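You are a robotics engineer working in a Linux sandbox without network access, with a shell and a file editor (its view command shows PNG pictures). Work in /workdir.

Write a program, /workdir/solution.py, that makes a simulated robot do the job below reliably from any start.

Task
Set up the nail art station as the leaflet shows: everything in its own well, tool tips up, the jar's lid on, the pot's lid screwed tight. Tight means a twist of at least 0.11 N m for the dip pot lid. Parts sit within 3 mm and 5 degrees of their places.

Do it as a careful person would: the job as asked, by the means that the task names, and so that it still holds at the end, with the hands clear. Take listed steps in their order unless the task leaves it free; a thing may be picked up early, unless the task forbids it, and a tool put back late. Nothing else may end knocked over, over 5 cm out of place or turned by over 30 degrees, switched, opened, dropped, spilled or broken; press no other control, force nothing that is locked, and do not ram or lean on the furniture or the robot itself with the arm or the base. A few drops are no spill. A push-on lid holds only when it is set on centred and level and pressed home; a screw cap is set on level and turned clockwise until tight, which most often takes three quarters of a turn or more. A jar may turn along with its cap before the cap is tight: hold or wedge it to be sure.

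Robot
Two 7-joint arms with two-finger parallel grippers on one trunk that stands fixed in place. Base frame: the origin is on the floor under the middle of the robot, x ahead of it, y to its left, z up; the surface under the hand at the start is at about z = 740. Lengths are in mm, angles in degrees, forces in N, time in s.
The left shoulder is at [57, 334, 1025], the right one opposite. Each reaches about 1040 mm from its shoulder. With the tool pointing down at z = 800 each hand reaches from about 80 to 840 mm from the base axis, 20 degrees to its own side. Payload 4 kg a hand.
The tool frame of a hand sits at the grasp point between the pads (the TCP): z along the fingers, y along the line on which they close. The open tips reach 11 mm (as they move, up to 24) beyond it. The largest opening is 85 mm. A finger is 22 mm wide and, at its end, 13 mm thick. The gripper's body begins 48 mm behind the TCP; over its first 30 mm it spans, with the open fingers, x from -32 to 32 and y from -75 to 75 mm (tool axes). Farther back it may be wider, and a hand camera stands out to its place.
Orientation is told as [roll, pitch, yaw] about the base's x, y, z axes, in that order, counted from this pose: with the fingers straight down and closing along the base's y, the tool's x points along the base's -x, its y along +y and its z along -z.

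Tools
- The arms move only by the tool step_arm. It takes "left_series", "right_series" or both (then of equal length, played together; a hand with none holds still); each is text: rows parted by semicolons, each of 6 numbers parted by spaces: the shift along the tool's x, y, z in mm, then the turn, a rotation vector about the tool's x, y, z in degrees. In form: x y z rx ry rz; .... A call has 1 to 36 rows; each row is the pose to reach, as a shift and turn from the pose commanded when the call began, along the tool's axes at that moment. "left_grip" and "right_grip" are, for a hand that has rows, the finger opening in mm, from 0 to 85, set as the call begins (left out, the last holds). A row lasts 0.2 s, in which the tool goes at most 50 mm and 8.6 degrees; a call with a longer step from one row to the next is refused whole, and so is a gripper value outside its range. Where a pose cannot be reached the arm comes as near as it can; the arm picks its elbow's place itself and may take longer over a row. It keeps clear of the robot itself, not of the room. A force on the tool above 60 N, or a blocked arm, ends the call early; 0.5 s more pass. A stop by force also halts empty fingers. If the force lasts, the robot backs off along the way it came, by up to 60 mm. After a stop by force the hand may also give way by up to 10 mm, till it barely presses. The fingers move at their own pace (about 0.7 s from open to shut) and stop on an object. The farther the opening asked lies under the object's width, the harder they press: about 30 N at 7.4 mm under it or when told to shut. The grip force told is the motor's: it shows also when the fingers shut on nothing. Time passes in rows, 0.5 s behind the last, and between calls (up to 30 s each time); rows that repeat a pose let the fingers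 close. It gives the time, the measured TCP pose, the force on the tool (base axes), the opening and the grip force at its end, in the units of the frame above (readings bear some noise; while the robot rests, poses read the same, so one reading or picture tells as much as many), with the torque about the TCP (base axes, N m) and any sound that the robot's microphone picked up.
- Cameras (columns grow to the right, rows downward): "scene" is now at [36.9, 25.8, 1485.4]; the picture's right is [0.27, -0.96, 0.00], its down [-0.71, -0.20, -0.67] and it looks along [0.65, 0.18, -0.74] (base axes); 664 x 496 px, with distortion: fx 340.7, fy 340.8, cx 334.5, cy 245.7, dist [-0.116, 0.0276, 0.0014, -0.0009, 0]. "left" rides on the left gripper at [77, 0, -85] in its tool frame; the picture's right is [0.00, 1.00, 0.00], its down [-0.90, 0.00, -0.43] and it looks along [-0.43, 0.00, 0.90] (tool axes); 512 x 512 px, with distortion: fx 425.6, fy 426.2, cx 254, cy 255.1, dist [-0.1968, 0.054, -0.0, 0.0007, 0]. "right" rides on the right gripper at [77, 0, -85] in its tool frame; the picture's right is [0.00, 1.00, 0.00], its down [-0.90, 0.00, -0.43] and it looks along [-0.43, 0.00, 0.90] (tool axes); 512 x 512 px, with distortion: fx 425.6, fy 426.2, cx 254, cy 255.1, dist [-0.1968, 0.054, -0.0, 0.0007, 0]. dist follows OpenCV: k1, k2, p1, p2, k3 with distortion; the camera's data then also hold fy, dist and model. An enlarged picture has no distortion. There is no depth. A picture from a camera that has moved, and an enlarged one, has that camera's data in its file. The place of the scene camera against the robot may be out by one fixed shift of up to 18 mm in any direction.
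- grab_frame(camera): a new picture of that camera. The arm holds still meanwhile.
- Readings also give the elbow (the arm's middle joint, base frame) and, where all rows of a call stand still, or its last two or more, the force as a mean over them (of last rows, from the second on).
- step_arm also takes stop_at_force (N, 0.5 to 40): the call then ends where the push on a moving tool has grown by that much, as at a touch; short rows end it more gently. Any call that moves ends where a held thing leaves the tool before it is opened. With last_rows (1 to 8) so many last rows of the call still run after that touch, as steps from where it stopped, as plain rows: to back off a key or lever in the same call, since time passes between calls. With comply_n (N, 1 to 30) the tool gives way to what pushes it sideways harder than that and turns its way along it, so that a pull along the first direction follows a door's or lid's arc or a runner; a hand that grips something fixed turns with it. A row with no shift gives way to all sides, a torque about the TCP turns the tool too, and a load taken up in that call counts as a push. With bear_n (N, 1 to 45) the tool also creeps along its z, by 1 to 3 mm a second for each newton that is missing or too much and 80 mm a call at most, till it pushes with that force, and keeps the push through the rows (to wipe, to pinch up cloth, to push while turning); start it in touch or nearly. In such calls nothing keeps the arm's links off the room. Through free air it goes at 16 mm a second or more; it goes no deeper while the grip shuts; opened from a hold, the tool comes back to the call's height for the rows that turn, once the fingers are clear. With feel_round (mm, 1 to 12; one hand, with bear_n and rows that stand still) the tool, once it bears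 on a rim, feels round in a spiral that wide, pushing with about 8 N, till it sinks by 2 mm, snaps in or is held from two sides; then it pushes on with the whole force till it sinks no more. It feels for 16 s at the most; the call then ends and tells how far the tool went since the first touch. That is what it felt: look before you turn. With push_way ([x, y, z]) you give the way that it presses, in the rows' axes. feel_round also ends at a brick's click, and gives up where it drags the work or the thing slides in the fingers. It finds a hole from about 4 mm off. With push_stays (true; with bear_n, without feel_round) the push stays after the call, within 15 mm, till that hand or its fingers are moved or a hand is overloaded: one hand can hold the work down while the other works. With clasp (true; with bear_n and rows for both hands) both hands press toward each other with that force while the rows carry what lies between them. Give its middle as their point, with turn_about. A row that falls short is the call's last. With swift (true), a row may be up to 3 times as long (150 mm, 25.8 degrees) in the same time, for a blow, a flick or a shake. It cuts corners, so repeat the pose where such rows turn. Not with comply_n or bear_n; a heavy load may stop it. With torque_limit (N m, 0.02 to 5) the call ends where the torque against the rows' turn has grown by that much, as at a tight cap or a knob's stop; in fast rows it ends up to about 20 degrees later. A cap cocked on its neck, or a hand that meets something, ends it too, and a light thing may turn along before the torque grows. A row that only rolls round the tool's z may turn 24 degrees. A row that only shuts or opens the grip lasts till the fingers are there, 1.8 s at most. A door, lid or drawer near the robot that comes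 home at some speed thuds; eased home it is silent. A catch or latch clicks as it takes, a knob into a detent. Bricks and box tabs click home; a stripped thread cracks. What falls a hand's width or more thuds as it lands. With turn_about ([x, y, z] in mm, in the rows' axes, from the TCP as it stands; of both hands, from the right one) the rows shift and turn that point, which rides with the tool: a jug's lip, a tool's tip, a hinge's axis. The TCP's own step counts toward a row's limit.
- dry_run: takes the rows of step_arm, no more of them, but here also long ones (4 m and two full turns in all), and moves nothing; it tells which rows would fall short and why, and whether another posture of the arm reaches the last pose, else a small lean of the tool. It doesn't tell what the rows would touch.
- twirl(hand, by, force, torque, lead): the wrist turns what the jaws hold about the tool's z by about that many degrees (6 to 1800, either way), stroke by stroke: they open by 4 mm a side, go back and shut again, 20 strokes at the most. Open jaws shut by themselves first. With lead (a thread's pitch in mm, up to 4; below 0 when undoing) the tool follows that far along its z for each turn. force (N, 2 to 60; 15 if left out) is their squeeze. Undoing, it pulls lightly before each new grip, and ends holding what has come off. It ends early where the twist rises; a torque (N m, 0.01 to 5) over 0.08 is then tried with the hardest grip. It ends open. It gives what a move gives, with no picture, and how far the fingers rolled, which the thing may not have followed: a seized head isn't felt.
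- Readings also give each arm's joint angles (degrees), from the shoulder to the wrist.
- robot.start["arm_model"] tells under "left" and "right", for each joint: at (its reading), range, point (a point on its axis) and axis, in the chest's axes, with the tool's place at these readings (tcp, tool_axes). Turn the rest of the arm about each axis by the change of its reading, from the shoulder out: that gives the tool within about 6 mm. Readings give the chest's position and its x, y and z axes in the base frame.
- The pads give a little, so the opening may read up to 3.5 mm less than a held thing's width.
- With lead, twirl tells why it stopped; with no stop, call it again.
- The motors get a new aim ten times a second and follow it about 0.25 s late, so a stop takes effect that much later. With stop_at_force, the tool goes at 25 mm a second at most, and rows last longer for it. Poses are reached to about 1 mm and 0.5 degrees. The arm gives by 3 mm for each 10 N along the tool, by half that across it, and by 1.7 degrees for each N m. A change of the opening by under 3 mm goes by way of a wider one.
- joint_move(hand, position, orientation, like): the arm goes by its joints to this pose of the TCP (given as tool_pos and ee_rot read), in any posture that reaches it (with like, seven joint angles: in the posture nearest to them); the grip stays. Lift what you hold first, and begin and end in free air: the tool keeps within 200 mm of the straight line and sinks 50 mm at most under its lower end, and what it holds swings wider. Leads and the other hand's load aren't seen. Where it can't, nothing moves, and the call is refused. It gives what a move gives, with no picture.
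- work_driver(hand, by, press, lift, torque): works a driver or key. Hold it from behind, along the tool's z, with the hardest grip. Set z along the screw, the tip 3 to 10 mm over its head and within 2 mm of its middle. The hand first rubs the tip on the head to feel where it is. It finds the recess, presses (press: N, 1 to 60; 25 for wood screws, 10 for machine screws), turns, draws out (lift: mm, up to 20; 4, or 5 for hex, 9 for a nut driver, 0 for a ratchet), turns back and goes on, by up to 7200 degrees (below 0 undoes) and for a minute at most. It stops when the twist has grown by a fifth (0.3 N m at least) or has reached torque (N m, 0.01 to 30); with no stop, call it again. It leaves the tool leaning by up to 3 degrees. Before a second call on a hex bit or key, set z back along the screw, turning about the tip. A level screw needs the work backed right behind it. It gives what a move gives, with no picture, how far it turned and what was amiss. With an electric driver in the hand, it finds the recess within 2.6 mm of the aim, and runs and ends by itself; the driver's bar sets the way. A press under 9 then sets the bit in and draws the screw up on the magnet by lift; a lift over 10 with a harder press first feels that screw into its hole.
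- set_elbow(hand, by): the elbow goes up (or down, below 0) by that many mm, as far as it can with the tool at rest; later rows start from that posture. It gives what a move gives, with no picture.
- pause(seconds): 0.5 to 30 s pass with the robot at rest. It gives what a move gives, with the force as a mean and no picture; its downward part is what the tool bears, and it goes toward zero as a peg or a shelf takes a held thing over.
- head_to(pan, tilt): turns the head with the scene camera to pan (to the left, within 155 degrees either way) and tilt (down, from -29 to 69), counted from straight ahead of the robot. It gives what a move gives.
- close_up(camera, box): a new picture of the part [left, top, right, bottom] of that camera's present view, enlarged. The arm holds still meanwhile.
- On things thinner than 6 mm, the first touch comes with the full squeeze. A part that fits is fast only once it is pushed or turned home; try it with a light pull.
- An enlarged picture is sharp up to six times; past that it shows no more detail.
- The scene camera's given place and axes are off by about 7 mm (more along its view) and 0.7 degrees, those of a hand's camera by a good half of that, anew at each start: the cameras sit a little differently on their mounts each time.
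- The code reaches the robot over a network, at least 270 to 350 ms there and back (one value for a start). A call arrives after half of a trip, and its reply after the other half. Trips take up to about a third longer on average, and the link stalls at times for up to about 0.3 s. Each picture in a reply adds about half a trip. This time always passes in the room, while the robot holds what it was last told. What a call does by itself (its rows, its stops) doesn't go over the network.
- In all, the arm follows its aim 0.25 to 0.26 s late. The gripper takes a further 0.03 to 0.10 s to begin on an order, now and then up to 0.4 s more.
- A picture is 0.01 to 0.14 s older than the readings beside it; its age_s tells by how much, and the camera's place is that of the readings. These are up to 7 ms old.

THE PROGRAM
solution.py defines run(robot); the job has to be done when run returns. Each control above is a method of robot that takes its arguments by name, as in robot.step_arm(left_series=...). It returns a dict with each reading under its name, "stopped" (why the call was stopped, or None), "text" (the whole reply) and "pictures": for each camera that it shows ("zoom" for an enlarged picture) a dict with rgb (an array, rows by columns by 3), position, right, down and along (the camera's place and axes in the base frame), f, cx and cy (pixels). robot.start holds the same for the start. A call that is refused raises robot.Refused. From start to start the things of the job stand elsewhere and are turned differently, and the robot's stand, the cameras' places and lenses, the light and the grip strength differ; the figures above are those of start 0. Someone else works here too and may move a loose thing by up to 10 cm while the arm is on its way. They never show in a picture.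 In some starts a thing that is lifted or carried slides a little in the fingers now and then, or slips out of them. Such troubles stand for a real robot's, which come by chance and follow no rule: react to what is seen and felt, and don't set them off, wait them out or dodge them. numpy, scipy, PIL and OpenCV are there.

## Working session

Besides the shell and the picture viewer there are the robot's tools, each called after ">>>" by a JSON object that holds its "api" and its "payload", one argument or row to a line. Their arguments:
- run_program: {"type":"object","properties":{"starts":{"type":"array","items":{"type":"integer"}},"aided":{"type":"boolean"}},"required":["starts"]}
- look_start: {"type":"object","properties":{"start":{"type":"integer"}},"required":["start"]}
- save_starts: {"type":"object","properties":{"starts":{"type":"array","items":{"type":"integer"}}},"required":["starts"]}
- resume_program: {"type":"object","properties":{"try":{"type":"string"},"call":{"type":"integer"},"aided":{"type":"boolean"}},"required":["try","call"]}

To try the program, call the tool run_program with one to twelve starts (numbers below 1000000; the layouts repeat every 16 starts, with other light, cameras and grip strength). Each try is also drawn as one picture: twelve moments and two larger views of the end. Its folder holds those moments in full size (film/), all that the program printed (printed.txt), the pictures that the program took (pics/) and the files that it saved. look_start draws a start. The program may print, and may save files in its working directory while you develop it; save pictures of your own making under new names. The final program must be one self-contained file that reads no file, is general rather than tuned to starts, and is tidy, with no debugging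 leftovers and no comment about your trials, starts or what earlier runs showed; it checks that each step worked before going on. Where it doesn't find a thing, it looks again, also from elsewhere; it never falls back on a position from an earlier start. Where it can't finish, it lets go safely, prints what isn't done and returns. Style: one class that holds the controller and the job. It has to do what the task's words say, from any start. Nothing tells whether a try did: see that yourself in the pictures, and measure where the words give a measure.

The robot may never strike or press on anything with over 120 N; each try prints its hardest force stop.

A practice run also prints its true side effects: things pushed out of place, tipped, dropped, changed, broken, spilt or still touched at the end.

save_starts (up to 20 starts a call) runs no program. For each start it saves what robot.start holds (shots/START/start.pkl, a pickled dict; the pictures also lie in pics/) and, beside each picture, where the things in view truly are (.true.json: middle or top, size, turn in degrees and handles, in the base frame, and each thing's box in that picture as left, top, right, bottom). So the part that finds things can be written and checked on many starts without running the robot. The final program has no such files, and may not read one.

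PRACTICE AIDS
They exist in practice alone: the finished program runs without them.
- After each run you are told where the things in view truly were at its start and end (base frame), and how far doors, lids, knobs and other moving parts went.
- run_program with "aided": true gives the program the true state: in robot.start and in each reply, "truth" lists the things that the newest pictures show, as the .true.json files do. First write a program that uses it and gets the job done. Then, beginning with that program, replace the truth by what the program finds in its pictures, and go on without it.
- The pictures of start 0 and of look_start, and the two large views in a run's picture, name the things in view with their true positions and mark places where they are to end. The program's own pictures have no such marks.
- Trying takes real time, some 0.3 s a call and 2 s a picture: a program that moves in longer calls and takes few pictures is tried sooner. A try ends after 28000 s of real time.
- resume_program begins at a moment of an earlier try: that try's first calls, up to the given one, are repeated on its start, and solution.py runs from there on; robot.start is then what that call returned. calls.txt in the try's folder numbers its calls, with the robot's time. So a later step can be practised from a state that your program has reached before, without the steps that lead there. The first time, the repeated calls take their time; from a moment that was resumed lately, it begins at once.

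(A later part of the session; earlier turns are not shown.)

View /tmp/mv1.png

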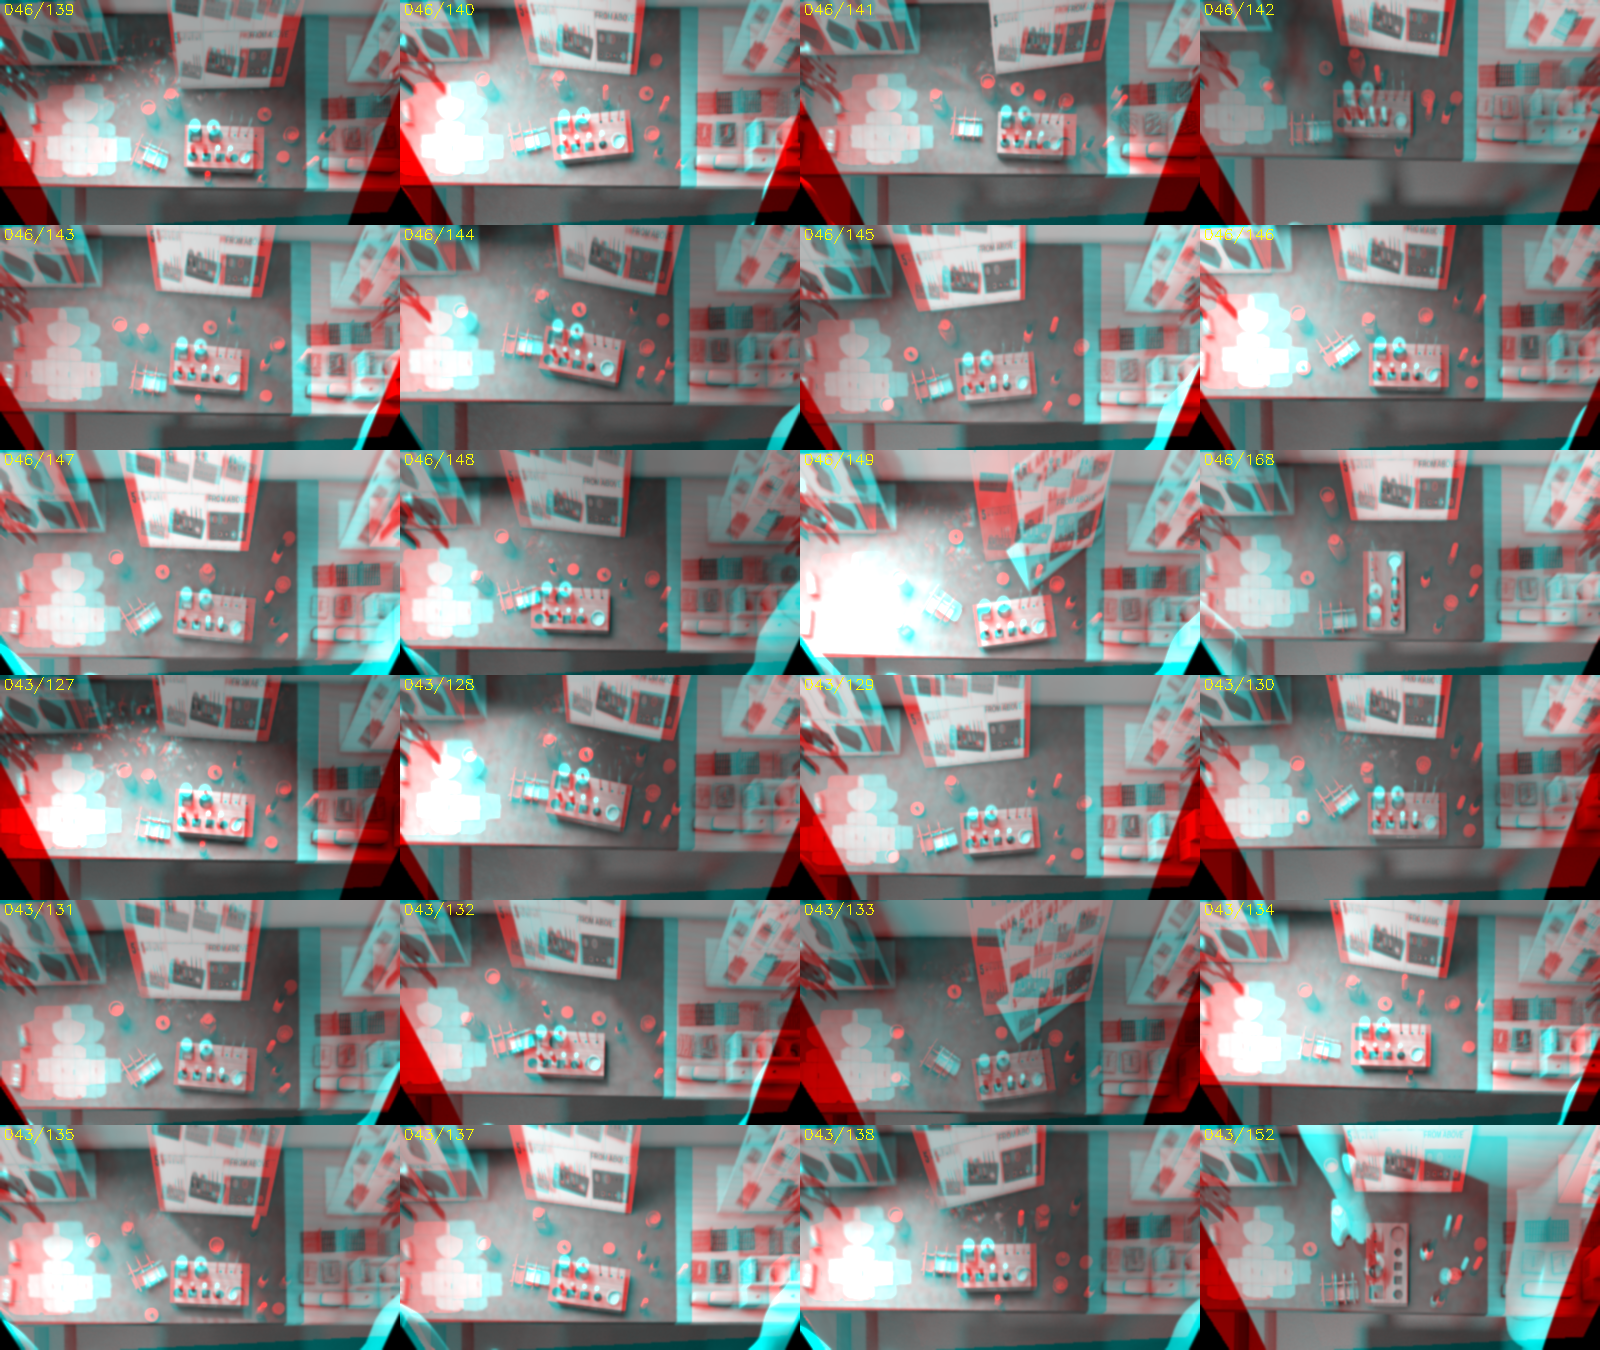

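```bash
cd /workdir/dev; wc -l p*.py; grep -n "leaflet\|LEAFLET\|def stencil" p*.py | head -60; cat t60.py; cat t57.py
```

```text
   153 p1_model.py
    74 p2_parts.py
   557 p3_vision.py
   107 p4_hand.py
  1069 p5_robot.py
  1960 total
p1_model.py:1:"""Sets up the nail art station as its leaflet shows.
p2_parts.py:17:LEAFLET = part([solid("paper", rectangle(0, 210, 1.5), rectangle(265, 210, 1.5, (0, 135)))], square=True)
p2_parts.py:44:# period: the turn after which it looks the same in the leaflet (None: any turn).
p3_vision.py:358:def stencil(views, colour, spots, inner, outer, keep=3, yaws=range(0, 180, 4), border=cv2.BORDER_CONSTANT):
p5_robot.py:29:        self.leaflets = []
p5_robot.py:74:        things = [(ORGANISER, self.organiser), *((LEAFLET, pose) for pose in self.leaflets)]
p5_robot.py:88:        """Where the leaflet puts a part."""
p5_robot.py:98:        for leaflet in self.leaflets:
p5_robot.py:99:            x, y, _ = apply(inv(leaflet), middle)
p5_robot.py:229:        """The spots on the desk that neither the organiser nor a leaflet hides from a camera."""
p5_robot.py:232:        things = [(ORGANISER.solids[0], self.organiser, 20), *((LEAFLET.solids[0], pose, 20) for pose in self.leaflets)]
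p5_robot.py:291:    def find_leaflets(self, views):
p5_robot.py:292:        """Finds the leaflet's pages, which stand behind the organiser and must not be brushed."""
p5_robot.py:296:        self.leaflets = []
p5_robot.py:297:        for fit in sorted((refine_level(views, LEAFLET, pose, reach=12) for pose in poses), key=lambda fit: -fit.score):
p5_robot.py:298:            if fit.score > 0.4 and all(abs(apply(inv(other), fit.pose[:3, 3])[0]) > 380 for other in self.leaflets):
p5_robot.py:299:                self.leaflets.append(fit.pose)
p5_robot.py:444:        self.find_leaflets(views)
p5_robot.py:458:        self.find_leaflets(views)
p5_robot.py:940:        """By how much a part at this pose is turned from how the leaflet shows it."""
p5_robot.py:977:        """Sets a part upright in its well, and turns it so that it faces as in the leaflet."""
p5_robot.py:1038:        """The parts that are not yet as the leaflet shows them, in its order."""
p5_robot.py:1042:        """Puts the parts away in the leaflet's order, until a last look finds nothing that can be bettered."""
import sys
exec(open('t57.py').read().split("if __name__")[0])
RUNS=sorted(d for r in sys.argv[2].split(',') for d in glob.glob(f'/workdir/runs/{r}_start*'))
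for d in RUNS[int(sys.argv[1])::2]:
    s,st,T,v,views_of,err=setup(d); st.organiser=T['organiser']
    for w in v: w.pose=err@w.pose
    area=(apply(st.organiser,ORGANISER.corners)[:,0].max(),1000,-540,900); t=time.time()
    ps=stencil(v,'paper',sheet(area,4,740),(-210,210,0,36),(-240,240,-24,36),keep=4,yaws=range(-120,-59,3))
    fits=[refine_level(v,LEAFLET,p,reach=12) for p in ps]
    print(d[14:].replace('_start','/'),*['%s%d,%d:%.2f/%.2f'%('*'*int(norm(f.pose[:2,3]-LEAF[s%16])<12),*f.pose[:2,3],f.score,f.support) for f in fits],flush=True)
import sys,os
os.environ['OMP_NUM_THREADS']=os.environ['OPENBLAS_NUM_THREADS']='1'
exec(open('v.py').read())
cv2.setNumThreads(1)
LEAF={0:(847,-15),1:(757,147),2:(842,66),3:(673,72),4:(772,173),5:(663,-101),6:(818,87),7:(735,-2),8:(825,23),9:(760,135),10:(783,127),11:(749,-70),12:(801,134),13:(831,-137),14:(866,65),15:(822,-2)}
RUNS=sorted(d for r in ('036','037','041','042','020') for d in glob.glob(f'/workdir/runs/{r}_start*'))
def truth(s):
    out={}
    for k in range(400+s%16,600,16):
        t=json.load(open(glob.glob(f'../shots/{k}/pics/*scene.true.json')[0])); t=t if isinstance(t,list) else t.get('things',t)
        out.update(true_poses(t))
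    return out
def setup(d):
    s=int(d.split('start')[1]); zs=sorted(glob.glob(d+'/pics/*_zoom.png'))[:6]; T=truth(s); st=mock(s); st.desk=740
    def views_of(k):
        if k and not(len(zs)==6 and int(zs[5].split('/')[-1][:3])<70): k=0
        out=[]
        for p in zs[k:k+3]:
            j=load_pic(p); pose=st.scene_error@camera_pose(j); out.append(make_view(j,pose,st.bare_desk(pose)))
        return out
    c='/tmp/c_'+d.split('/')[-1]+'.pkl'; v=views_of(0)
    if not os.path.exists(c):
        seen=st.find_organiser(v); pickle.dump((seen,refine_freely(v,ORGANISER,seen,tilt=0.3).pose),open(c,'wb'))
    seen,fit=pickle.load(open(c,'rb')); st.organiser=seen
    return s,st,T,v,views_of,T['organiser']@inv(fit)
if __name__=='__main__':
  for d in RUNS[int(sys.argv[1])::2]:
    s,st,T,v,views_of,err=setup(d); st.organiser=T['organiser']
    for w in v: w.pose=err@w.pose
    area=(apply(st.organiser,ORGANISER.corners)[:,0].max(),1000,-540,900); t=time.time()
    ps=stencil(v,'paper',sheet(area,4,740),(-210,210,0,36),(-240,240,-24,36),keep=4,yaws=range(-120,-59,3))
    fits=[refine_level(v,LEAFLET,p,reach=12) for p in ps]
    print(d[14:].replace('_start','/'),*['%s%d,%d:%.2f/%.2f'%('*'*int(norm(f.pose[:2,3]-LEAF[s%16])<12),*f.pose[:2,3],f.score,f.support) for f in fits if f.pose[1,3]<560 and f.support>0.4],flush=True)
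```

```bash
cd /workdir/dev; cat p3_vision.py
```

```text
# ------------------------------------------------------------------------------------ vision

# Hue with its spread, saturation range, and brightness range counted in the desk's brightness.
COLOURS = {
    "wood": (26, 14, 0.22, 0.80, 0.9, 99), "beech": (36, 18, 0.00, 0.68, 1.3, 99),
    "teal": (166, 20, 0.28, 1.00, 0.0, 99), "purple": (282, 42, 0.17, 0.75, 0.0, 99),
    "pink": (333, 16, 0.22, 0.80, 0.8, 99), "orange": (25, 12, 0.72, 1.00, 0.6, 99),
    "green": (128, 24, 0.38, 1.00, 0.0, 99), "brown": (14, 26, 0.30, 1.00, 0.0, 1.5),
    "cream": (40, 25, 0.00, 0.42, 1.3, 99), "white": (40, 180, 0.00, 0.28, 1.4, 99),
    "black": (40, 180, 0.00, 0.60, 0.0, 1.0), "red": (352, 14, 0.50, 1.00, 0.6, 99),
    "blue": (221, 16, 0.42, 1.00, 0.5, 99), "yellow": (52, 11, 0.36, 1.00, 1.0, 99),
    "steel": (40, 180, 0.00, 0.32, 1.2, 99), "paper": (50, 24, 0.06, 0.26, 0.85, 99),
    "desk": (40, 180, 0.00, 0.26, 0.0, 99),
}


def make_view(picture, pose, ground):
    """A picture with its lens and its camera's pose, balanced so that the desk at these spots is grey."""
    rgb = cv2.GaussianBlur(picture["rgb"].astype(np.float32), (0, 0), 0.7)
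    view = SimpleNamespace(
        rgb=rgb, pose=pose, focal=np.array([picture["f"], picture.get("fy", picture["f"])]),
        centre=np.array([picture["cx"], picture["cy"]]), size=np.array(rgb.shape[1::-1]),
        lens=np.array(picture.get("dist", np.zeros(5))), likeness={}, blockers=[])
    desk = desk_colour(view, ground)
    gain = 1 + (desk.mean(-1, keepdims=True) / desk - 1) * ramp(rgb.max(2), 255, 215)[..., None]
    view.hsv = cv2.cvtColor((rgb * gain).astype(np.float32), cv2.COLOR_RGB2HSV)
    view.level = np.minimum(desk.mean(-1), 130)
    return view


def greyish(colours, tint):
    top = colours.max(-1)
    return (top - colours.min(-1) < tint * top) & (top > 20) & (top < 215)


def desk_colour(view, ground):
    """The desk's colour at each pixel, by the nearest of these spots on it; without any, the picture's grey."""
    pixels = project(view, ground)
    pixels = pixels[in_picture(view, pixels) & greyish(sample(view.rgb, pixels), 0.45)]
    if len(pixels) < 16:
        return np.median(np.vstack([view.rgb[greyish(view.rgb, 0.27)], [70, 70, 70]]), axis=0)
    nodes = (np.dstack(np.meshgrid(range(8), range(8))) + 0.5) * view.size / 8
    nearest = cKDTree(pixels).query(nodes, min(len(pixels), 120))[1]
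    return cv2.resize(np.median(sample(view.rgb, pixels)[nearest], axis=2), view.size)


def camera_pose(picture):
    pose = shift(*picture["position"])
    axes = np.stack([picture["right"], picture["down"], picture["along"]], 1)
    pose[:3, :3] = Rotation.from_matrix(axes).as_matrix()
    return pose


def project(view, points):
    """The pixels at which these points show."""
    local = (points - view.pose[:3, 3]) @ view.pose[:3, :3]
    depth = np.maximum(local[..., 2], 1.0)
    x, y = np.clip(local[..., 0] / depth, -2, 2), np.clip(local[..., 1] / depth, -2, 2)
    k1, k2, p1, p2, k3 = view.lens
    r = x * x + y * y
    gain = 1 + r * (k1 + r * (k2 + r * k3))
    bent = np.stack([x * gain + 2 * p1 * x * y + p2 * (r + 2 * x * x),
                     y * gain + 2 * p2 * x * y + p1 * (r + 2 * y * y)], -1)
    return bent * view.focal + view.centre


def pixels_per_mm(view, point):
    return view.focal[0] / max((point - view.pose[:3, 3]) @ view.pose[:3, 2], 50.0)


def in_picture(view, pixels, margin=2.0):
    return ((pixels >= margin) & (pixels <= view.size - 1 - margin)).all(-1)


def sample(image, pixels):
    """The image at these pixels, and nought outside it."""
    flat = pixels.reshape(-1, 2).astype(np.float32)
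    padded = np.vstack([flat, np.zeros((1024 - len(flat) % 1024, 2), np.float32)])
    values = cv2.remap(image, padded.reshape(-1, 1024, 2), None, cv2.INTER_LINEAR)
    return values.reshape(len(padded), -1)[:len(flat)].reshape(pixels.shape[:-1] + image.shape[2:])


def likeness(view, colour):
    """How much each pixel looks like the colour, from 0 to 1."""
    if colour not in view.likeness:
        hue, spread, pale, deep, dark, bright = COLOURS[colour]
        h, s, v = cv2.split(view.hsv)
        glare = ramp(v, 180, 215)       # bright colours pale and drift
        tint = ramp(abs(wrap(h - hue)) - 12 * glare, spread + 10, spread)
        shade = ramp(v / view.level, dark - 0.25, dark) * ramp(v / view.level, bright + 0.5, bright)
        depth = ramp(s, deep + 0.12, deep)
        if pale:
            depth *= ramp(s * (1 + 0.5 * glare), max(pale - 0.12, pale / 2), pale)
        else:
            tint = np.maximum(tint, ramp(s, 0.2, 0.1))
        burnt = 0.6 * ramp(view.rgb.min(2), 205, 235) * (dark >= 0.8)       # light colours burn out to white
        view.likeness[colour] = np.maximum(tint * shade * depth, burnt).astype(np.float32)
    return view.likeness[colour]


def hidden(eye, points, blockers):
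    """Which points lie behind or in one of the blockers: (solid, pose, added thickness)."""
    covered = np.zeros(len(points), bool)
    for body, pose, margin in blockers:
        back = inv(pose)
        start = apply(back, eye)
        rays = apply(back, points) - start
        nearest = np.clip(rays @ (body.middle - start) / (rays * rays).sum(1), 0, 1)
        near = norm(start + nearest[:, None] * rays - body.middle, axis=1) < body.reach + margin + 1
        if near.any():
            outside = body.planes[:, :3] @ start + body.planes[:, 3] - margin
            slope = rays[near] @ body.planes[:, :3].T
            crossing = -outside / np.where(abs(slope) < 1e-9, 1e-9, slope)
            enter = np.where(slope < 0, crossing, 0).max(1)
            leave = np.where(slope >= 0, crossing, 1).min(1)
            covered[near] |= np.maximum(enter, 0) < np.minimum(leave, 1)
    return covered


def outline(view, model, pose, blockers=()):
    """Points on the edges that a part shows at this pose, with their normals in the picture."""
    eye = view.pose[:3, 3]
    loops = []
    for index, body in enumerate(model.solids):
        if body.colour is None:
            continue
        local = apply(inv(view.pose) @ pose, body.corners)
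        flat = (local[:, :2] / np.maximum(local[:, 2:], 1.0)).astype(np.float32)
        order = cv2.convexHull(flat, clockwise=False, returnPoints=False).ravel()
        loops.append((index, body.corners[order]))
    loops += [(-1, rim) for rim in model.rims]
    pitch = max(model.radius, model.height / 2) ** 0.5 / 2.6
    points, tangents, owners = [], [], []
    for index, loop in loops:
        sides = np.roll(loop, -1, 0) - loop
        shares = np.maximum(norm(sides, axis=1) / pitch, 0.6)
        ends = np.cumsum(shares)
        marks = np.arange(0.5, ends[-1])
        which = np.searchsorted(ends, marks)
        points.append(loop[which] + sides[which] * (1 - (ends[which] - marks) / shares[which])[:, None])
        tangents.append(sides[which] / norm(sides[which], axis=1)[:, None])
        owners.append(np.full(len(marks), index))
    points, tangents, owners = np.vstack(points), np.vstack(tangents), np.concatenate(owners)
    world = apply(pose, points)
    pixels = project(view, world)
    along = project(view, apply(pose, points + 0.1 * tangents)) - pixels
    normals = np.c_[along[:, 1], -along[:, 0]] / (norm(along, axis=1)[:, None] + 1e-9)
    facing = ~hidden(eye, world, [(body, pose, -0.25) for body in model.solids])
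    shown = facing & ~hidden(eye, world, [*view.blockers, *blockers])
    return SimpleNamespace(points=points[shown], normals=normals[shown], owners=owners[shown],
                           whole=max(facing.sum(), 1))


def shown_share(view, model, pose, blockers):
    """How much of a part at this pose would show in the picture."""
    edges = outline(view, model, pose, blockers)
    return in_picture(view, project(view, apply(pose, edges.points))).sum() / edges.whole


def contrast(one, other):
    return norm(one - other, axis=-1) / ((one + other).mean(-1) + 40)


def scores(view, model, edges, world, inset):
    """For sets of edge points: how well the colours fit, and how much contrast the edges have."""
    pixels = project(view, world)
    inner, outer = pixels - inset * edges.normals, pixels + inset * edges.normals
    seen = in_picture(view, pixels, inset)
    change = ramp(contrast(sample(view.rgb, inner), sample(view.rgb, outer)), 0.02, 0.22) * seen
    coloured, weight = 0.0, 1e-6
    for index, body in enumerate(model.solids):
        own = edges.owners == index
        if own.any():
            like = likeness(view, body.colour)
            fit = sample(like, inner[:, own]) * change[:, own]
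            if body.colour != "black":
                fit *= 1 - 0.5 * sample(like, outer[:, own])
            share = (2.0 if index == 0 else 0.3 if body.colour == "black" else 1.0)
            coloured = coloured + share * fit.mean(1)
            weight += share
    return coloured / weight + np.zeros(len(world)), change.sum(1) / max(len(edges.points), 1)


def measure(view, edges, pose, reach):
    """The nearest clear edge in the picture across each edge point, within so many pixels."""
    pixels = project(view, apply(pose, edges.points))
    pitch = 0.5 if reach < 8 else 1.0
    offsets = np.arange(-reach - 3 * pitch, reach + 3.1 * pitch, pitch)
    line = pixels[:, None] + edges.normals[:, None] * offsets[:, None]
    profile = sample(view.rgb, line)
    slope = norm(profile[:, 4:] - profile[:, :-4], axis=-1)
    strength = contrast(profile[:, 4:], profile[:, :-4])[:, 1:-1]
    peak = (slope[:, 1:-1] >= slope[:, :-2]) & (slope[:, 1:-1] > slope[:, 2:])
    merit = peak * np.minimum(strength, 0.5) * np.exp(-0.5 * (offsets[3:-3] / reach) ** 2)
    best, row = merit.argmax(1), np.arange(len(pixels))
    left, middle, right = (slope[row, best + k] for k in range(3))
    offset = offsets[3:-3][best] + pitch * 0.5 * (left - right) / (left - 2 * middle + right - 1e-6)
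    weight = peak[row, best] * ramp(strength[row, best], 0.025, 0.14) * in_picture(view, line).all(1)
    offset = np.where(weight > 0, offset, 0.0)
    return SimpleNamespace(view=view, points=edges.points, normals=edges.normals, weight=weight,
                           pixels=pixels + edges.normals * offset[:, None], outer=edges.owners >= 0)


def misfit(marks, pose, swell):
    """By how many pixels the edges of a part at this pose, with its outline swollen, miss the measured ones."""
    pixels = project(marks.view, apply(pose, marks.points))
    return ((pixels - marks.pixels) * marks.normals).sum(1) + swell * marks.outer


def solve(residuals, weight, start, spread, scale, rounds=3):
    """Robust least squares, each unknown drawn to nought according to its spread."""
    unknowns = np.array(start, float)
    pull = 1 / np.asarray(spread, float) ** 2
    for _ in range(rounds):
        error = residuals(unknowns)
        slopes = np.stack([residuals(unknowns + nudge) - error
                           for nudge in 0.01 * np.eye(len(unknowns))], 1) / 0.01
        weighted = slopes.T * (weight / (1 + (error / scale) ** 2) / (2 * scale) ** 2)
        unknowns -= np.linalg.solve(weighted @ slopes + np.diag(pull),
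                                    weighted @ error + pull * unknowns)
    return unknowns


def refine(views, model, posed, spread, reach, blockers=()):
    """Fits a part's edges to the pictures from so many mm off.  posed(unknowns) gives its pose.

    One more unknown stands for how much thinner or thicker blur and shading make the part look.
    """
    unknowns = np.zeros(len(spread) + 1)
    pose = posed(unknowns[:-1])
    for share, least in ((1.0, 3.5), (0.7, 3.0), (0.45, 2.5), (0.25, 2.0), (0.1, 2.0)):
        shown = [(view, outline(view, model, pose, blockers)) for view in views]
        shown = [(view, edges) for view, edges in shown
                 if in_picture(view, project(view, apply(pose, edges.points))).sum() >= 12]
        if not shown:
            return SimpleNamespace(pose=pose, score=0.0, support=0.0)
        pixels = [max(share * reach * pixels_per_mm(view, pose[:3, 3]), least) for view, _ in shown]
        marks = [measure(view, edges, pose, far) for (view, edges), far in zip(shown, pixels)]
        unknowns = solve(lambda u: np.concatenate([misfit(some, posed(u[:-1]), u[-1]) for some in marks]),
                         np.concatenate([some.weight for some in marks]), unknowns, [*spread, 0.2],
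                         max(max(pixels) / 5, 0.45), rounds=2)
        pose = posed(unknowns[:-1])
    colour, support, share = np.transpose([grade(model, edges, some, pose, np.clip(unknowns[-1], -0.8, 0.8))
                                           for (_, edges), some in zip(shown, marks)])
    colour, support = (np.average(values, weights=share) for values in (colour, support))
    enough = ramp(share.max(), 0.08, 0.3)
    return SimpleNamespace(pose=pose, score=np.sqrt(support * colour) * enough, support=support * enough)


def grade(model, edges, marks, pose, swell):
    """How well a fit's colours and edges agree with the picture, and how much of it shows: 0 to 1."""
    view, world = marks.view, apply(pose, edges.points)
    seen = max(in_picture(view, project(view, world)).sum(), 1)
    scale = pixels_per_mm(view, world.mean(0))
    close = ramp(abs(misfit(marks, pose, swell)), max(1.6, 0.8 * scale), max(0.8, 0.4 * scale))
    colour = scores(view, model, edges, world[None], max(1.8, 1.3 * scale))[0][0] * len(world) / seen
    return min(colour / model.tinted, 1.0), (marks.weight * close).sum() / seen, seen / min(edges.whole, 250)


def about_middle(model, pose, vector):
    """The pose shifted, and turned about the part's middle, along the axes of its frame of reference."""
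    middle = apply(pose, [0, 0, model.height / 2])
    return shift(*middle) @ step(vector) @ shift(*-middle) @ pose


def refine_level(views, model, pose, blockers=(), reach=5.0, rise=0.01):
    """Fits a part that rests on something level, whose height is known to within rise."""
    swivel = 10 if model.square or abs(pose[2, 2]) < 0.99 else 0.01
    return refine(views, model, lambda u: about_middle(model, pose, [*u[:3], 0, 0, u[3]]),
                  [2 * reach, 2 * reach, rise, swivel], reach, blockers)


def polish(views, model, pose, blockers=(), reach=5.0, rise=0.01):
    """The best of several level fits that begin close together, since edges side by side can trap one."""
    fits = [refine_level(views, model, pose, blockers, reach, rise)]
    if fits[0].support < 0.85:
        fits += [refine_level(views, model, shift(*nudge) @ fits[0].pose, blockers, 2.5, rise)
                 for nudge in ring(0, 3)[::8]]
    return max(fits, key=lambda fit: fit.score + fit.support)


def refine_freely(views, model, pose, blockers=(), reach=4.0, tilt=5.0):
    return refine(views, model, lambda u: about_middle(model, pose, u),
                  [2 * reach] * 3 + [tilt] * 3, reach, blockers)


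def refine_leaning(views, model, pose, blockers):
    """Fits a tool that stands in a hole, upright or leaning on its side."""
    def fit_from(lean):
        return refine(views, model, lambda u: pose @ PIVOT @ step([*u[:2], 0, *(lean + u[2:]), 0]) @ inv(PIVOT),
                      [0.6, 0.6, 2, 2], 4.0, blockers)

    fit = fit_from(np.zeros(2))
    if fit.support < 0.9:
        leaning = surest(fit_from(lean) for lean in ring(0, 3)[::5, :2])
        fit = leaning if leaning.support > fit.support + 0.05 else fit
    return fit


def probes(body, attitude):
    """A few points within a body in this attitude."""
    spokes = body.corners[::len(body.corners) // 7] - body.middle
    return apply(attitude, body.middle + np.vstack([0.4 * spokes, 0.88 * spokes]))


def ratings(view, model, attitude, spots, blockers=()):
    """How well a part in this attitude matches the picture at each of these spots, which lie close together."""
    edges = outline(view, model, shift(*spots.mean(0)) @ attitude, blockers)
    if len(edges.points) < 0.25 * edges.whole:
        return np.zeros(len(spots))
    thin = slice(None, None, max(len(edges.points) // int(1.5 * model.radius + 20), 1))
    edges = SimpleNamespace(points=edges.points[thin], normals=edges.normals[thin], owners=edges.owners[thin])
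    inset = max(2.5 * pixels_per_mm(view, spots.mean(0) + apply(attitude, model.solids[0].middle)), 2.0)
    colour, edge = scores(view, model, edges, spots[:, None] + apply(attitude, edges.points), inset)
    return colour * (0.5 + edge)


def distinct(guesses, keep):
    """So many of the best rated poses, leaving out those that are much like a better one."""
    chosen = []
    for _, pose in sorted(guesses, key=lambda guess: -guess[0]):
        gaps = (vector_of(inv(other) @ pose) for other in chosen)
        if len(chosen) < keep and all(norm(apart[:3]) > 12 or norm(apart[3:]) > 20 for apart in gaps):
            chosen.append(pose)
    return chosen


def search(view, model, attitudes, spots, blockers=(), keep=4):
    """The likeliest poses of a part, from these attitudes (poses over the origin) at these spots."""
    body, eye, guesses = model.solids[0], view.pose[:3, 3], []
    present = cv2.blur(likeness(view, body.colour), (5, 5))
    spots = spots[in_picture(view, project(view, spots), -60)]
    for attitude in attitudes:
        likely = spots[sample(present, project(view, spots[:, None] + probes(body, attitude))).mean(1) > 0.2]
        tiles = np.round(likely[:, :2] / (0.3 * (eye[2] - DESK)))
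        for tile in np.unique(tiles, axis=0):
            group = likely[(tiles == tile).all(1)]
            total = ratings(view, model, attitude, group)
            guesses += [(total[k], shift(*group[k]) @ attitude) for k in np.argsort(-total)[:6] if total[k] > 0]
    return [pose for pose in distinct(guesses, 3 * keep)
            if hidden(eye, apply(pose, body.corners[::5]), blockers).mean() <= 0.8][:keep]


def plan_of(views, colour, spots):
    """How much each spot shows the colour in any of the pictures."""
    return np.max([sample(likeness(view, colour), project(view, spots)) for view in views], axis=0)


def desk_spots(views, height):
    """Spots that have the desk's colour all round them."""
    spots = sheet(WORK_AREA, 5, height)
    plan = (cv2.blur(plan_of(views, "desk", spots), (5, 5)) > 0.7).astype(np.uint8)
    plan = cv2.dilate(np.pad(plan, 30), np.ones((21, 21)))
    plan = cv2.erode(plan, np.ones((31, 31)))[30:-30, 30:-30]
    return spots[::4, ::4][plan[::4, ::4] > 0]


def stencil(views, colour, spots, inner, outer, keep=3, yaws=range(0, 180, 4), border=cv2.BORDER_CONSTANT):
    """Level poses at which a box of this colour shows within an outer box that lacks it.

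    The spots are a square grid; a box is given by its least and greatest x and y.
    """
    plan = plan_of(views, colour, spots)
    pitch = spots[1, 0, 0] - spots[0, 0, 0]
    half = int(norm(np.abs(outer).reshape(2, 2).max(1)) / pitch) + 1
    offsets = np.moveaxis(np.mgrid[-half:half + 1, -half:half + 1], 0, -1) * pitch
    best, turns = np.zeros(plan.shape), np.zeros(plan.shape)
    for yaw in yaws:
        x, y = np.moveaxis(offsets @ turn(z=yaw)[:2, :2], -1, 0)
        inside, around = (ramp(np.min([x - a, b - x, y - c, d - y], axis=0), -pitch / 2, pitch / 2)
                          for a, b, c, d in (inner, outer))
        kernel = inside / inside.sum() - (around - inside) / (around - inside).sum()
        answer = cv2.filter2D(plan, -1, kernel.astype(np.float32), borderType=border)
        best, turns = np.maximum(best, answer), np.where(answer > best, yaw, turns)
    poses = []
    while len(poses) < keep and best.max() > 0.15:
        cell = np.unravel_index(best.argmax(), best.shape)
        poses.append(shift(*spots[cell]) @ turn(z=turns[cell]))
        best[norm(spots - spots[cell], axis=-1) < 0.4 * (inner[1] - inner[0])] = 0
    return poses


def around(point, reach):
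    return point[0] - reach, point[0] + reach, point[1] - reach, point[1] + reach


def sheet(area, pitch, height):
    """A square grid of spots over an area, which is given by its least and greatest x and y."""
    lines = np.arange(*area[:2], pitch), np.arange(*area[2:], pitch), [height]
    return np.stack(np.meshgrid(*lines, indexing="ij"), -1)[:, :, 0].astype(float)


def girth(model):
    return model.holds[0][1]


def lying(model, pose):
    """A part on its side along the pose's x, the middle of its main body over the pose's origin."""
    return pose @ shift(-model.solids[0].middle[2], 0, girth(model) / 2) @ turn(y=90) @ turn(z=90)


def find_upright(views, model, area, height, blockers):
    """Fits of a part that stands at this height in the area."""
    attitudes = [turn(z=yaw) for yaw in ((0, 30, 60) if model.square else (0,))]
    spots = sheet(area, 3.5, height).reshape(-1, 3)
    return [refine_level(views, model, pose, blockers)
            for view in views for pose in search(view, model, attitudes, spots, blockers)]


def find_lying(views, model, area, height, blockers):
    """Fits of a part that lies on its side at about this height in the area."""
    box = np.array([-1, 1, 0, 0]) * model.solids[0].middle[2] + np.array([0, 0, -1, 1]) * girth(model) / 2
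    spots = sheet(area, 2.0, height + girth(model) / 2)
    poses = stencil(views, model.solids[0].colour, spots, box, box + [-10, 10, -7, 7], keep=6,
                    border=cv2.BORDER_REPLICATE)        # a patch that the area cuts off is no stripe
    return [refine_level(views, model, lying(model, pose @ shift(z=-girth(model) / 2) @ turn(z=yaw)),
                         blockers, reach=6.0) for pose in poses for yaw in (0, 180)]


def patches(views, model, area, floor, blockers):
    """Up to three clouds of spots at which the pictures agree on a patch of a part's colour and size."""
    spots = np.vstack([sheet(area, 4, floor + height).reshape(-1, 3) for height in range(4, 112, 4)])
    merits = []
    for view in views:
        like, size = likeness(view, model.solids[0].colour), girth(model) * pixels_per_mm(view, spots.mean(0))
        patch = cv2.GaussianBlur(like, (0, 0), size / 5) - cv2.GaussianBlur(like, (0, 0), 0.8 * size)
        merits.append(sample(patch, project(view, spots)))
    likely = np.sort(merits, axis=0)[-2] > 0.06
    spots, merits = spots[likely], np.array(merits)[:, likely]
    shown = np.array([in_picture(view, project(view, spots))
                      & ~hidden(view.pose[:3, 3], spots, [*view.blockers, *blockers]) for view in views])
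    merit = (np.sqrt(merits.clip(0)) * shown).sum(0) / (shown.sum(0) + 0.5) * (shown.sum(0) > 1)
    clouds = []
    while len(clouds) < 3 and merit.max(initial=0) > 0.15:
        apart = norm(spots - spots[merit.argmax()], axis=1)
        near = apart < model.solids[0].reach
        clouds.append(spots[np.argsort(-merit * near)[:min((merit * near > 0.6 * merit.max()).sum(), 900)]])
        merit[near] = 0
    return clouds


def all_attitudes(model):
    """Attitudes spread over all the ways that a part may point, with its main body's middle at the origin."""
    middle = model.solids[0].middle
    pitch = np.clip(600 / (model.height - middle[2]), 8, 15)
    return [turn(z=azimuth) @ turn(y=tilt) @ turn(z=spin) @ shift(*-middle)
            for tilt in np.linspace(0, 180, 2 * round(90 / pitch) + 1)
            for azimuth in np.linspace(0, 360, int(360 / pitch * np.sin(np.radians(tilt))) + 1, endpoint=False)
            for spin in ((30, 60, 90) if model.square else (90,))]


def find_anyhow(views, model, cloud, organiser, blockers):
    """Fits of a part in any attitude, with the middle of its main body in this cloud of spots."""
    body, guesses, centre = model.solids[0], [], cloud.mean(0)
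    present = [cv2.blur(likeness(view, body.colour), (5, 5)) for view in views]
    blockers = [blocker for blocker in blockers
                if norm(apply(blocker[1], blocker[0].middle) - centre) < blocker[0].reach + 110]
    for attitude in all_attitudes(model):
        spots = cloud[sunk(organiser, cloud[:, None] + apply(attitude, body.corners[::6])) < 3]
        points = spots[:, None] + probes(body, attitude)
        merit = np.mean([sample(image, project(view, points)).mean(1) for view, image in zip(views, present)], axis=0)
        if (merit > 0.2).any():
            spots = spots[np.argsort(-merit)[:80]]
            guesses.append((merit.max(), attitude, spots))
    rated = []
    for _, attitude, spots in sorted(guesses, key=lambda guess: -guess[0])[:600]:
        total = sum(ratings(view, model, attitude, spots, blockers) for view in views)
        rated.append((total.max(), shift(*spots[total.argmax()]) @ attitude))
    return [refine_freely(views, model, pose, blockers, reach=6, tilt=10) for pose in distinct(rated, 6)]


def end_over_end(model, pose):
    middle = model.solids[0].middle
    return pose @ shift(*middle) @ turn(x=180) @ shift(*-middle)


def right_way_up(views, model, fit, blockers):
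    """This fit or the one end over end, whichever has the part's mouth where the pictures show one."""
    if model.mouth is None:
        return fit
    mouth = SimpleNamespace(**{**vars(model), "rims": [model.mouth]})
    turned = refine_freely(views, model, end_over_end(model, fit.pose), blockers, reach=2)

    def evidence(fit):
        shown = []
        for view in views:
            edges = outline(view, mouth, fit.pose, blockers)
            marks = measure(view, edges, fit.pose, 2.0)
            shown += list((marks.weight * (abs(misfit(marks, fit.pose, 0)) < 1.2))[edges.owners < 0])
        return (sum(shown) + 8) / (len(shown) + 20)

    chosen = max(fit, turned, key=evidence) if turned.score > fit.score - 0.2 else fit
    return SimpleNamespace(pose=chosen.pose, score=max(fit.score, chosen.score), support=chosen.support)


def best_of(fits):
    return max(fits, key=lambda fit: fit.score, default=SimpleNamespace(pose=None, score=0.0, support=0.0))


def surest(fits):
    """The fit whose edges agree best with the pictures, whatever its colours."""
    return max(fits, key=lambda fit: fit.support)


def dots_turn(view, pose):
    """How far the saucer's orange and blue dots are turned from where this pose has them, or None."""
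    floor = grid(15, 0.4) + [0, 0, 5.5]
    red, _, blue = sample(view.rgb, project(view, apply(pose, floor))).T
    warmth = (red - blue) / (red + blue + 10)
    dots = []
    for tint in (warmth - np.median(warmth), np.median(warmth) - warmth):
        core = np.argsort(-tint)[:30]
        near = norm(floor - np.median(floor[core], axis=0), axis=1) < 5
        weights = near * ramp(tint / (tint[core[20]] + 1e-6), 0.3, 0.6) + 1e-9
        dots.append(np.average(floor, axis=0, weights=weights))
    if abs(norm(dots[1] - dots[0]) - 17) > 2:
        return None
    return bearing(dots[1] - dots[0]) + 31.5


def foot_turn(view, pose):
    """How far a square bottle is turned from this pose, by the slant of its near lower edge; 0 if that is hidden."""
    eye = apply(inv(pose), view.pose[:3, 3])
    across = np.linspace(-8, 8, 25)
    edge = np.c_[(15 ** 4.1 - abs(across) ** 4.1) ** (1 / 4.1), across, 0 * across]
    band = apply(turn(z=bearing(eye) - wrap(bearing(eye), 90)), edge) + np.arange(-3, 8, 0.5)[:, None, None] * UP
    if not 12 < angle_between(eye, UP) < 65 or hidden(view.pose[:3, 3], apply(pose, band[-1]), view.blockers).any():
        return 0.0

    def sharpness(by):
        return norm(np.diff(sample(view.rgb, project(view, apply(pose @ turn(z=by), band))).mean(1), axis=0))

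    return max(np.arange(-12, 12.1, 0.5), key=sharpness)


def bristles_turn(view, pose):
    """How far the flat brush is turned from this pose, by its bristles in an enlarged picture; 0 if unclear."""
    spots, guesses = grid(4, 0.2), []
    for turned in (pose @ turn(z=by) for by in range(0, 180, 5)):
        edges = outline(view, BRISTLES, turned)
        pixels = project(view, spots[:, None] + apply(turned, edges.points))
        inner, outer = (sample(view.rgb, pixels + out * edges.normals) for out in (-2.5, 2.5))
        merit = np.minimum(contrast(inner, outer), 0.1).mean(1)
        guesses.append((merit.max(), shift(*spots[merit.argmax()]) @ turned))
    rough, = distinct(guesses, keep=1)
    fit = refine([view], BRISTLES, lambda u: rough @ step([*u[:2], 0, 0, 0, u[2]]), [3, 3, 20], reach=0.7)
    return bearing((inv(pose) @ fit.pose)[:, 0]) if fit.support > 0.35 else 0.0


def slit_turn(view, pose):
    """By how much (0 or 90) the slit in the pot's sponge, which runs along its labels, is turned, or None."""
    sponge = grid(11, 0.5) + [0, 0, 63]
    red = sample(view.rgb, project(view, apply(pose, sponge)))[:, 0]
    along, across, _ = sponge[np.argsort(red)[:60]].var(0)
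    return 0 if along > 4 * across else 90 if across > 4 * along else None
```

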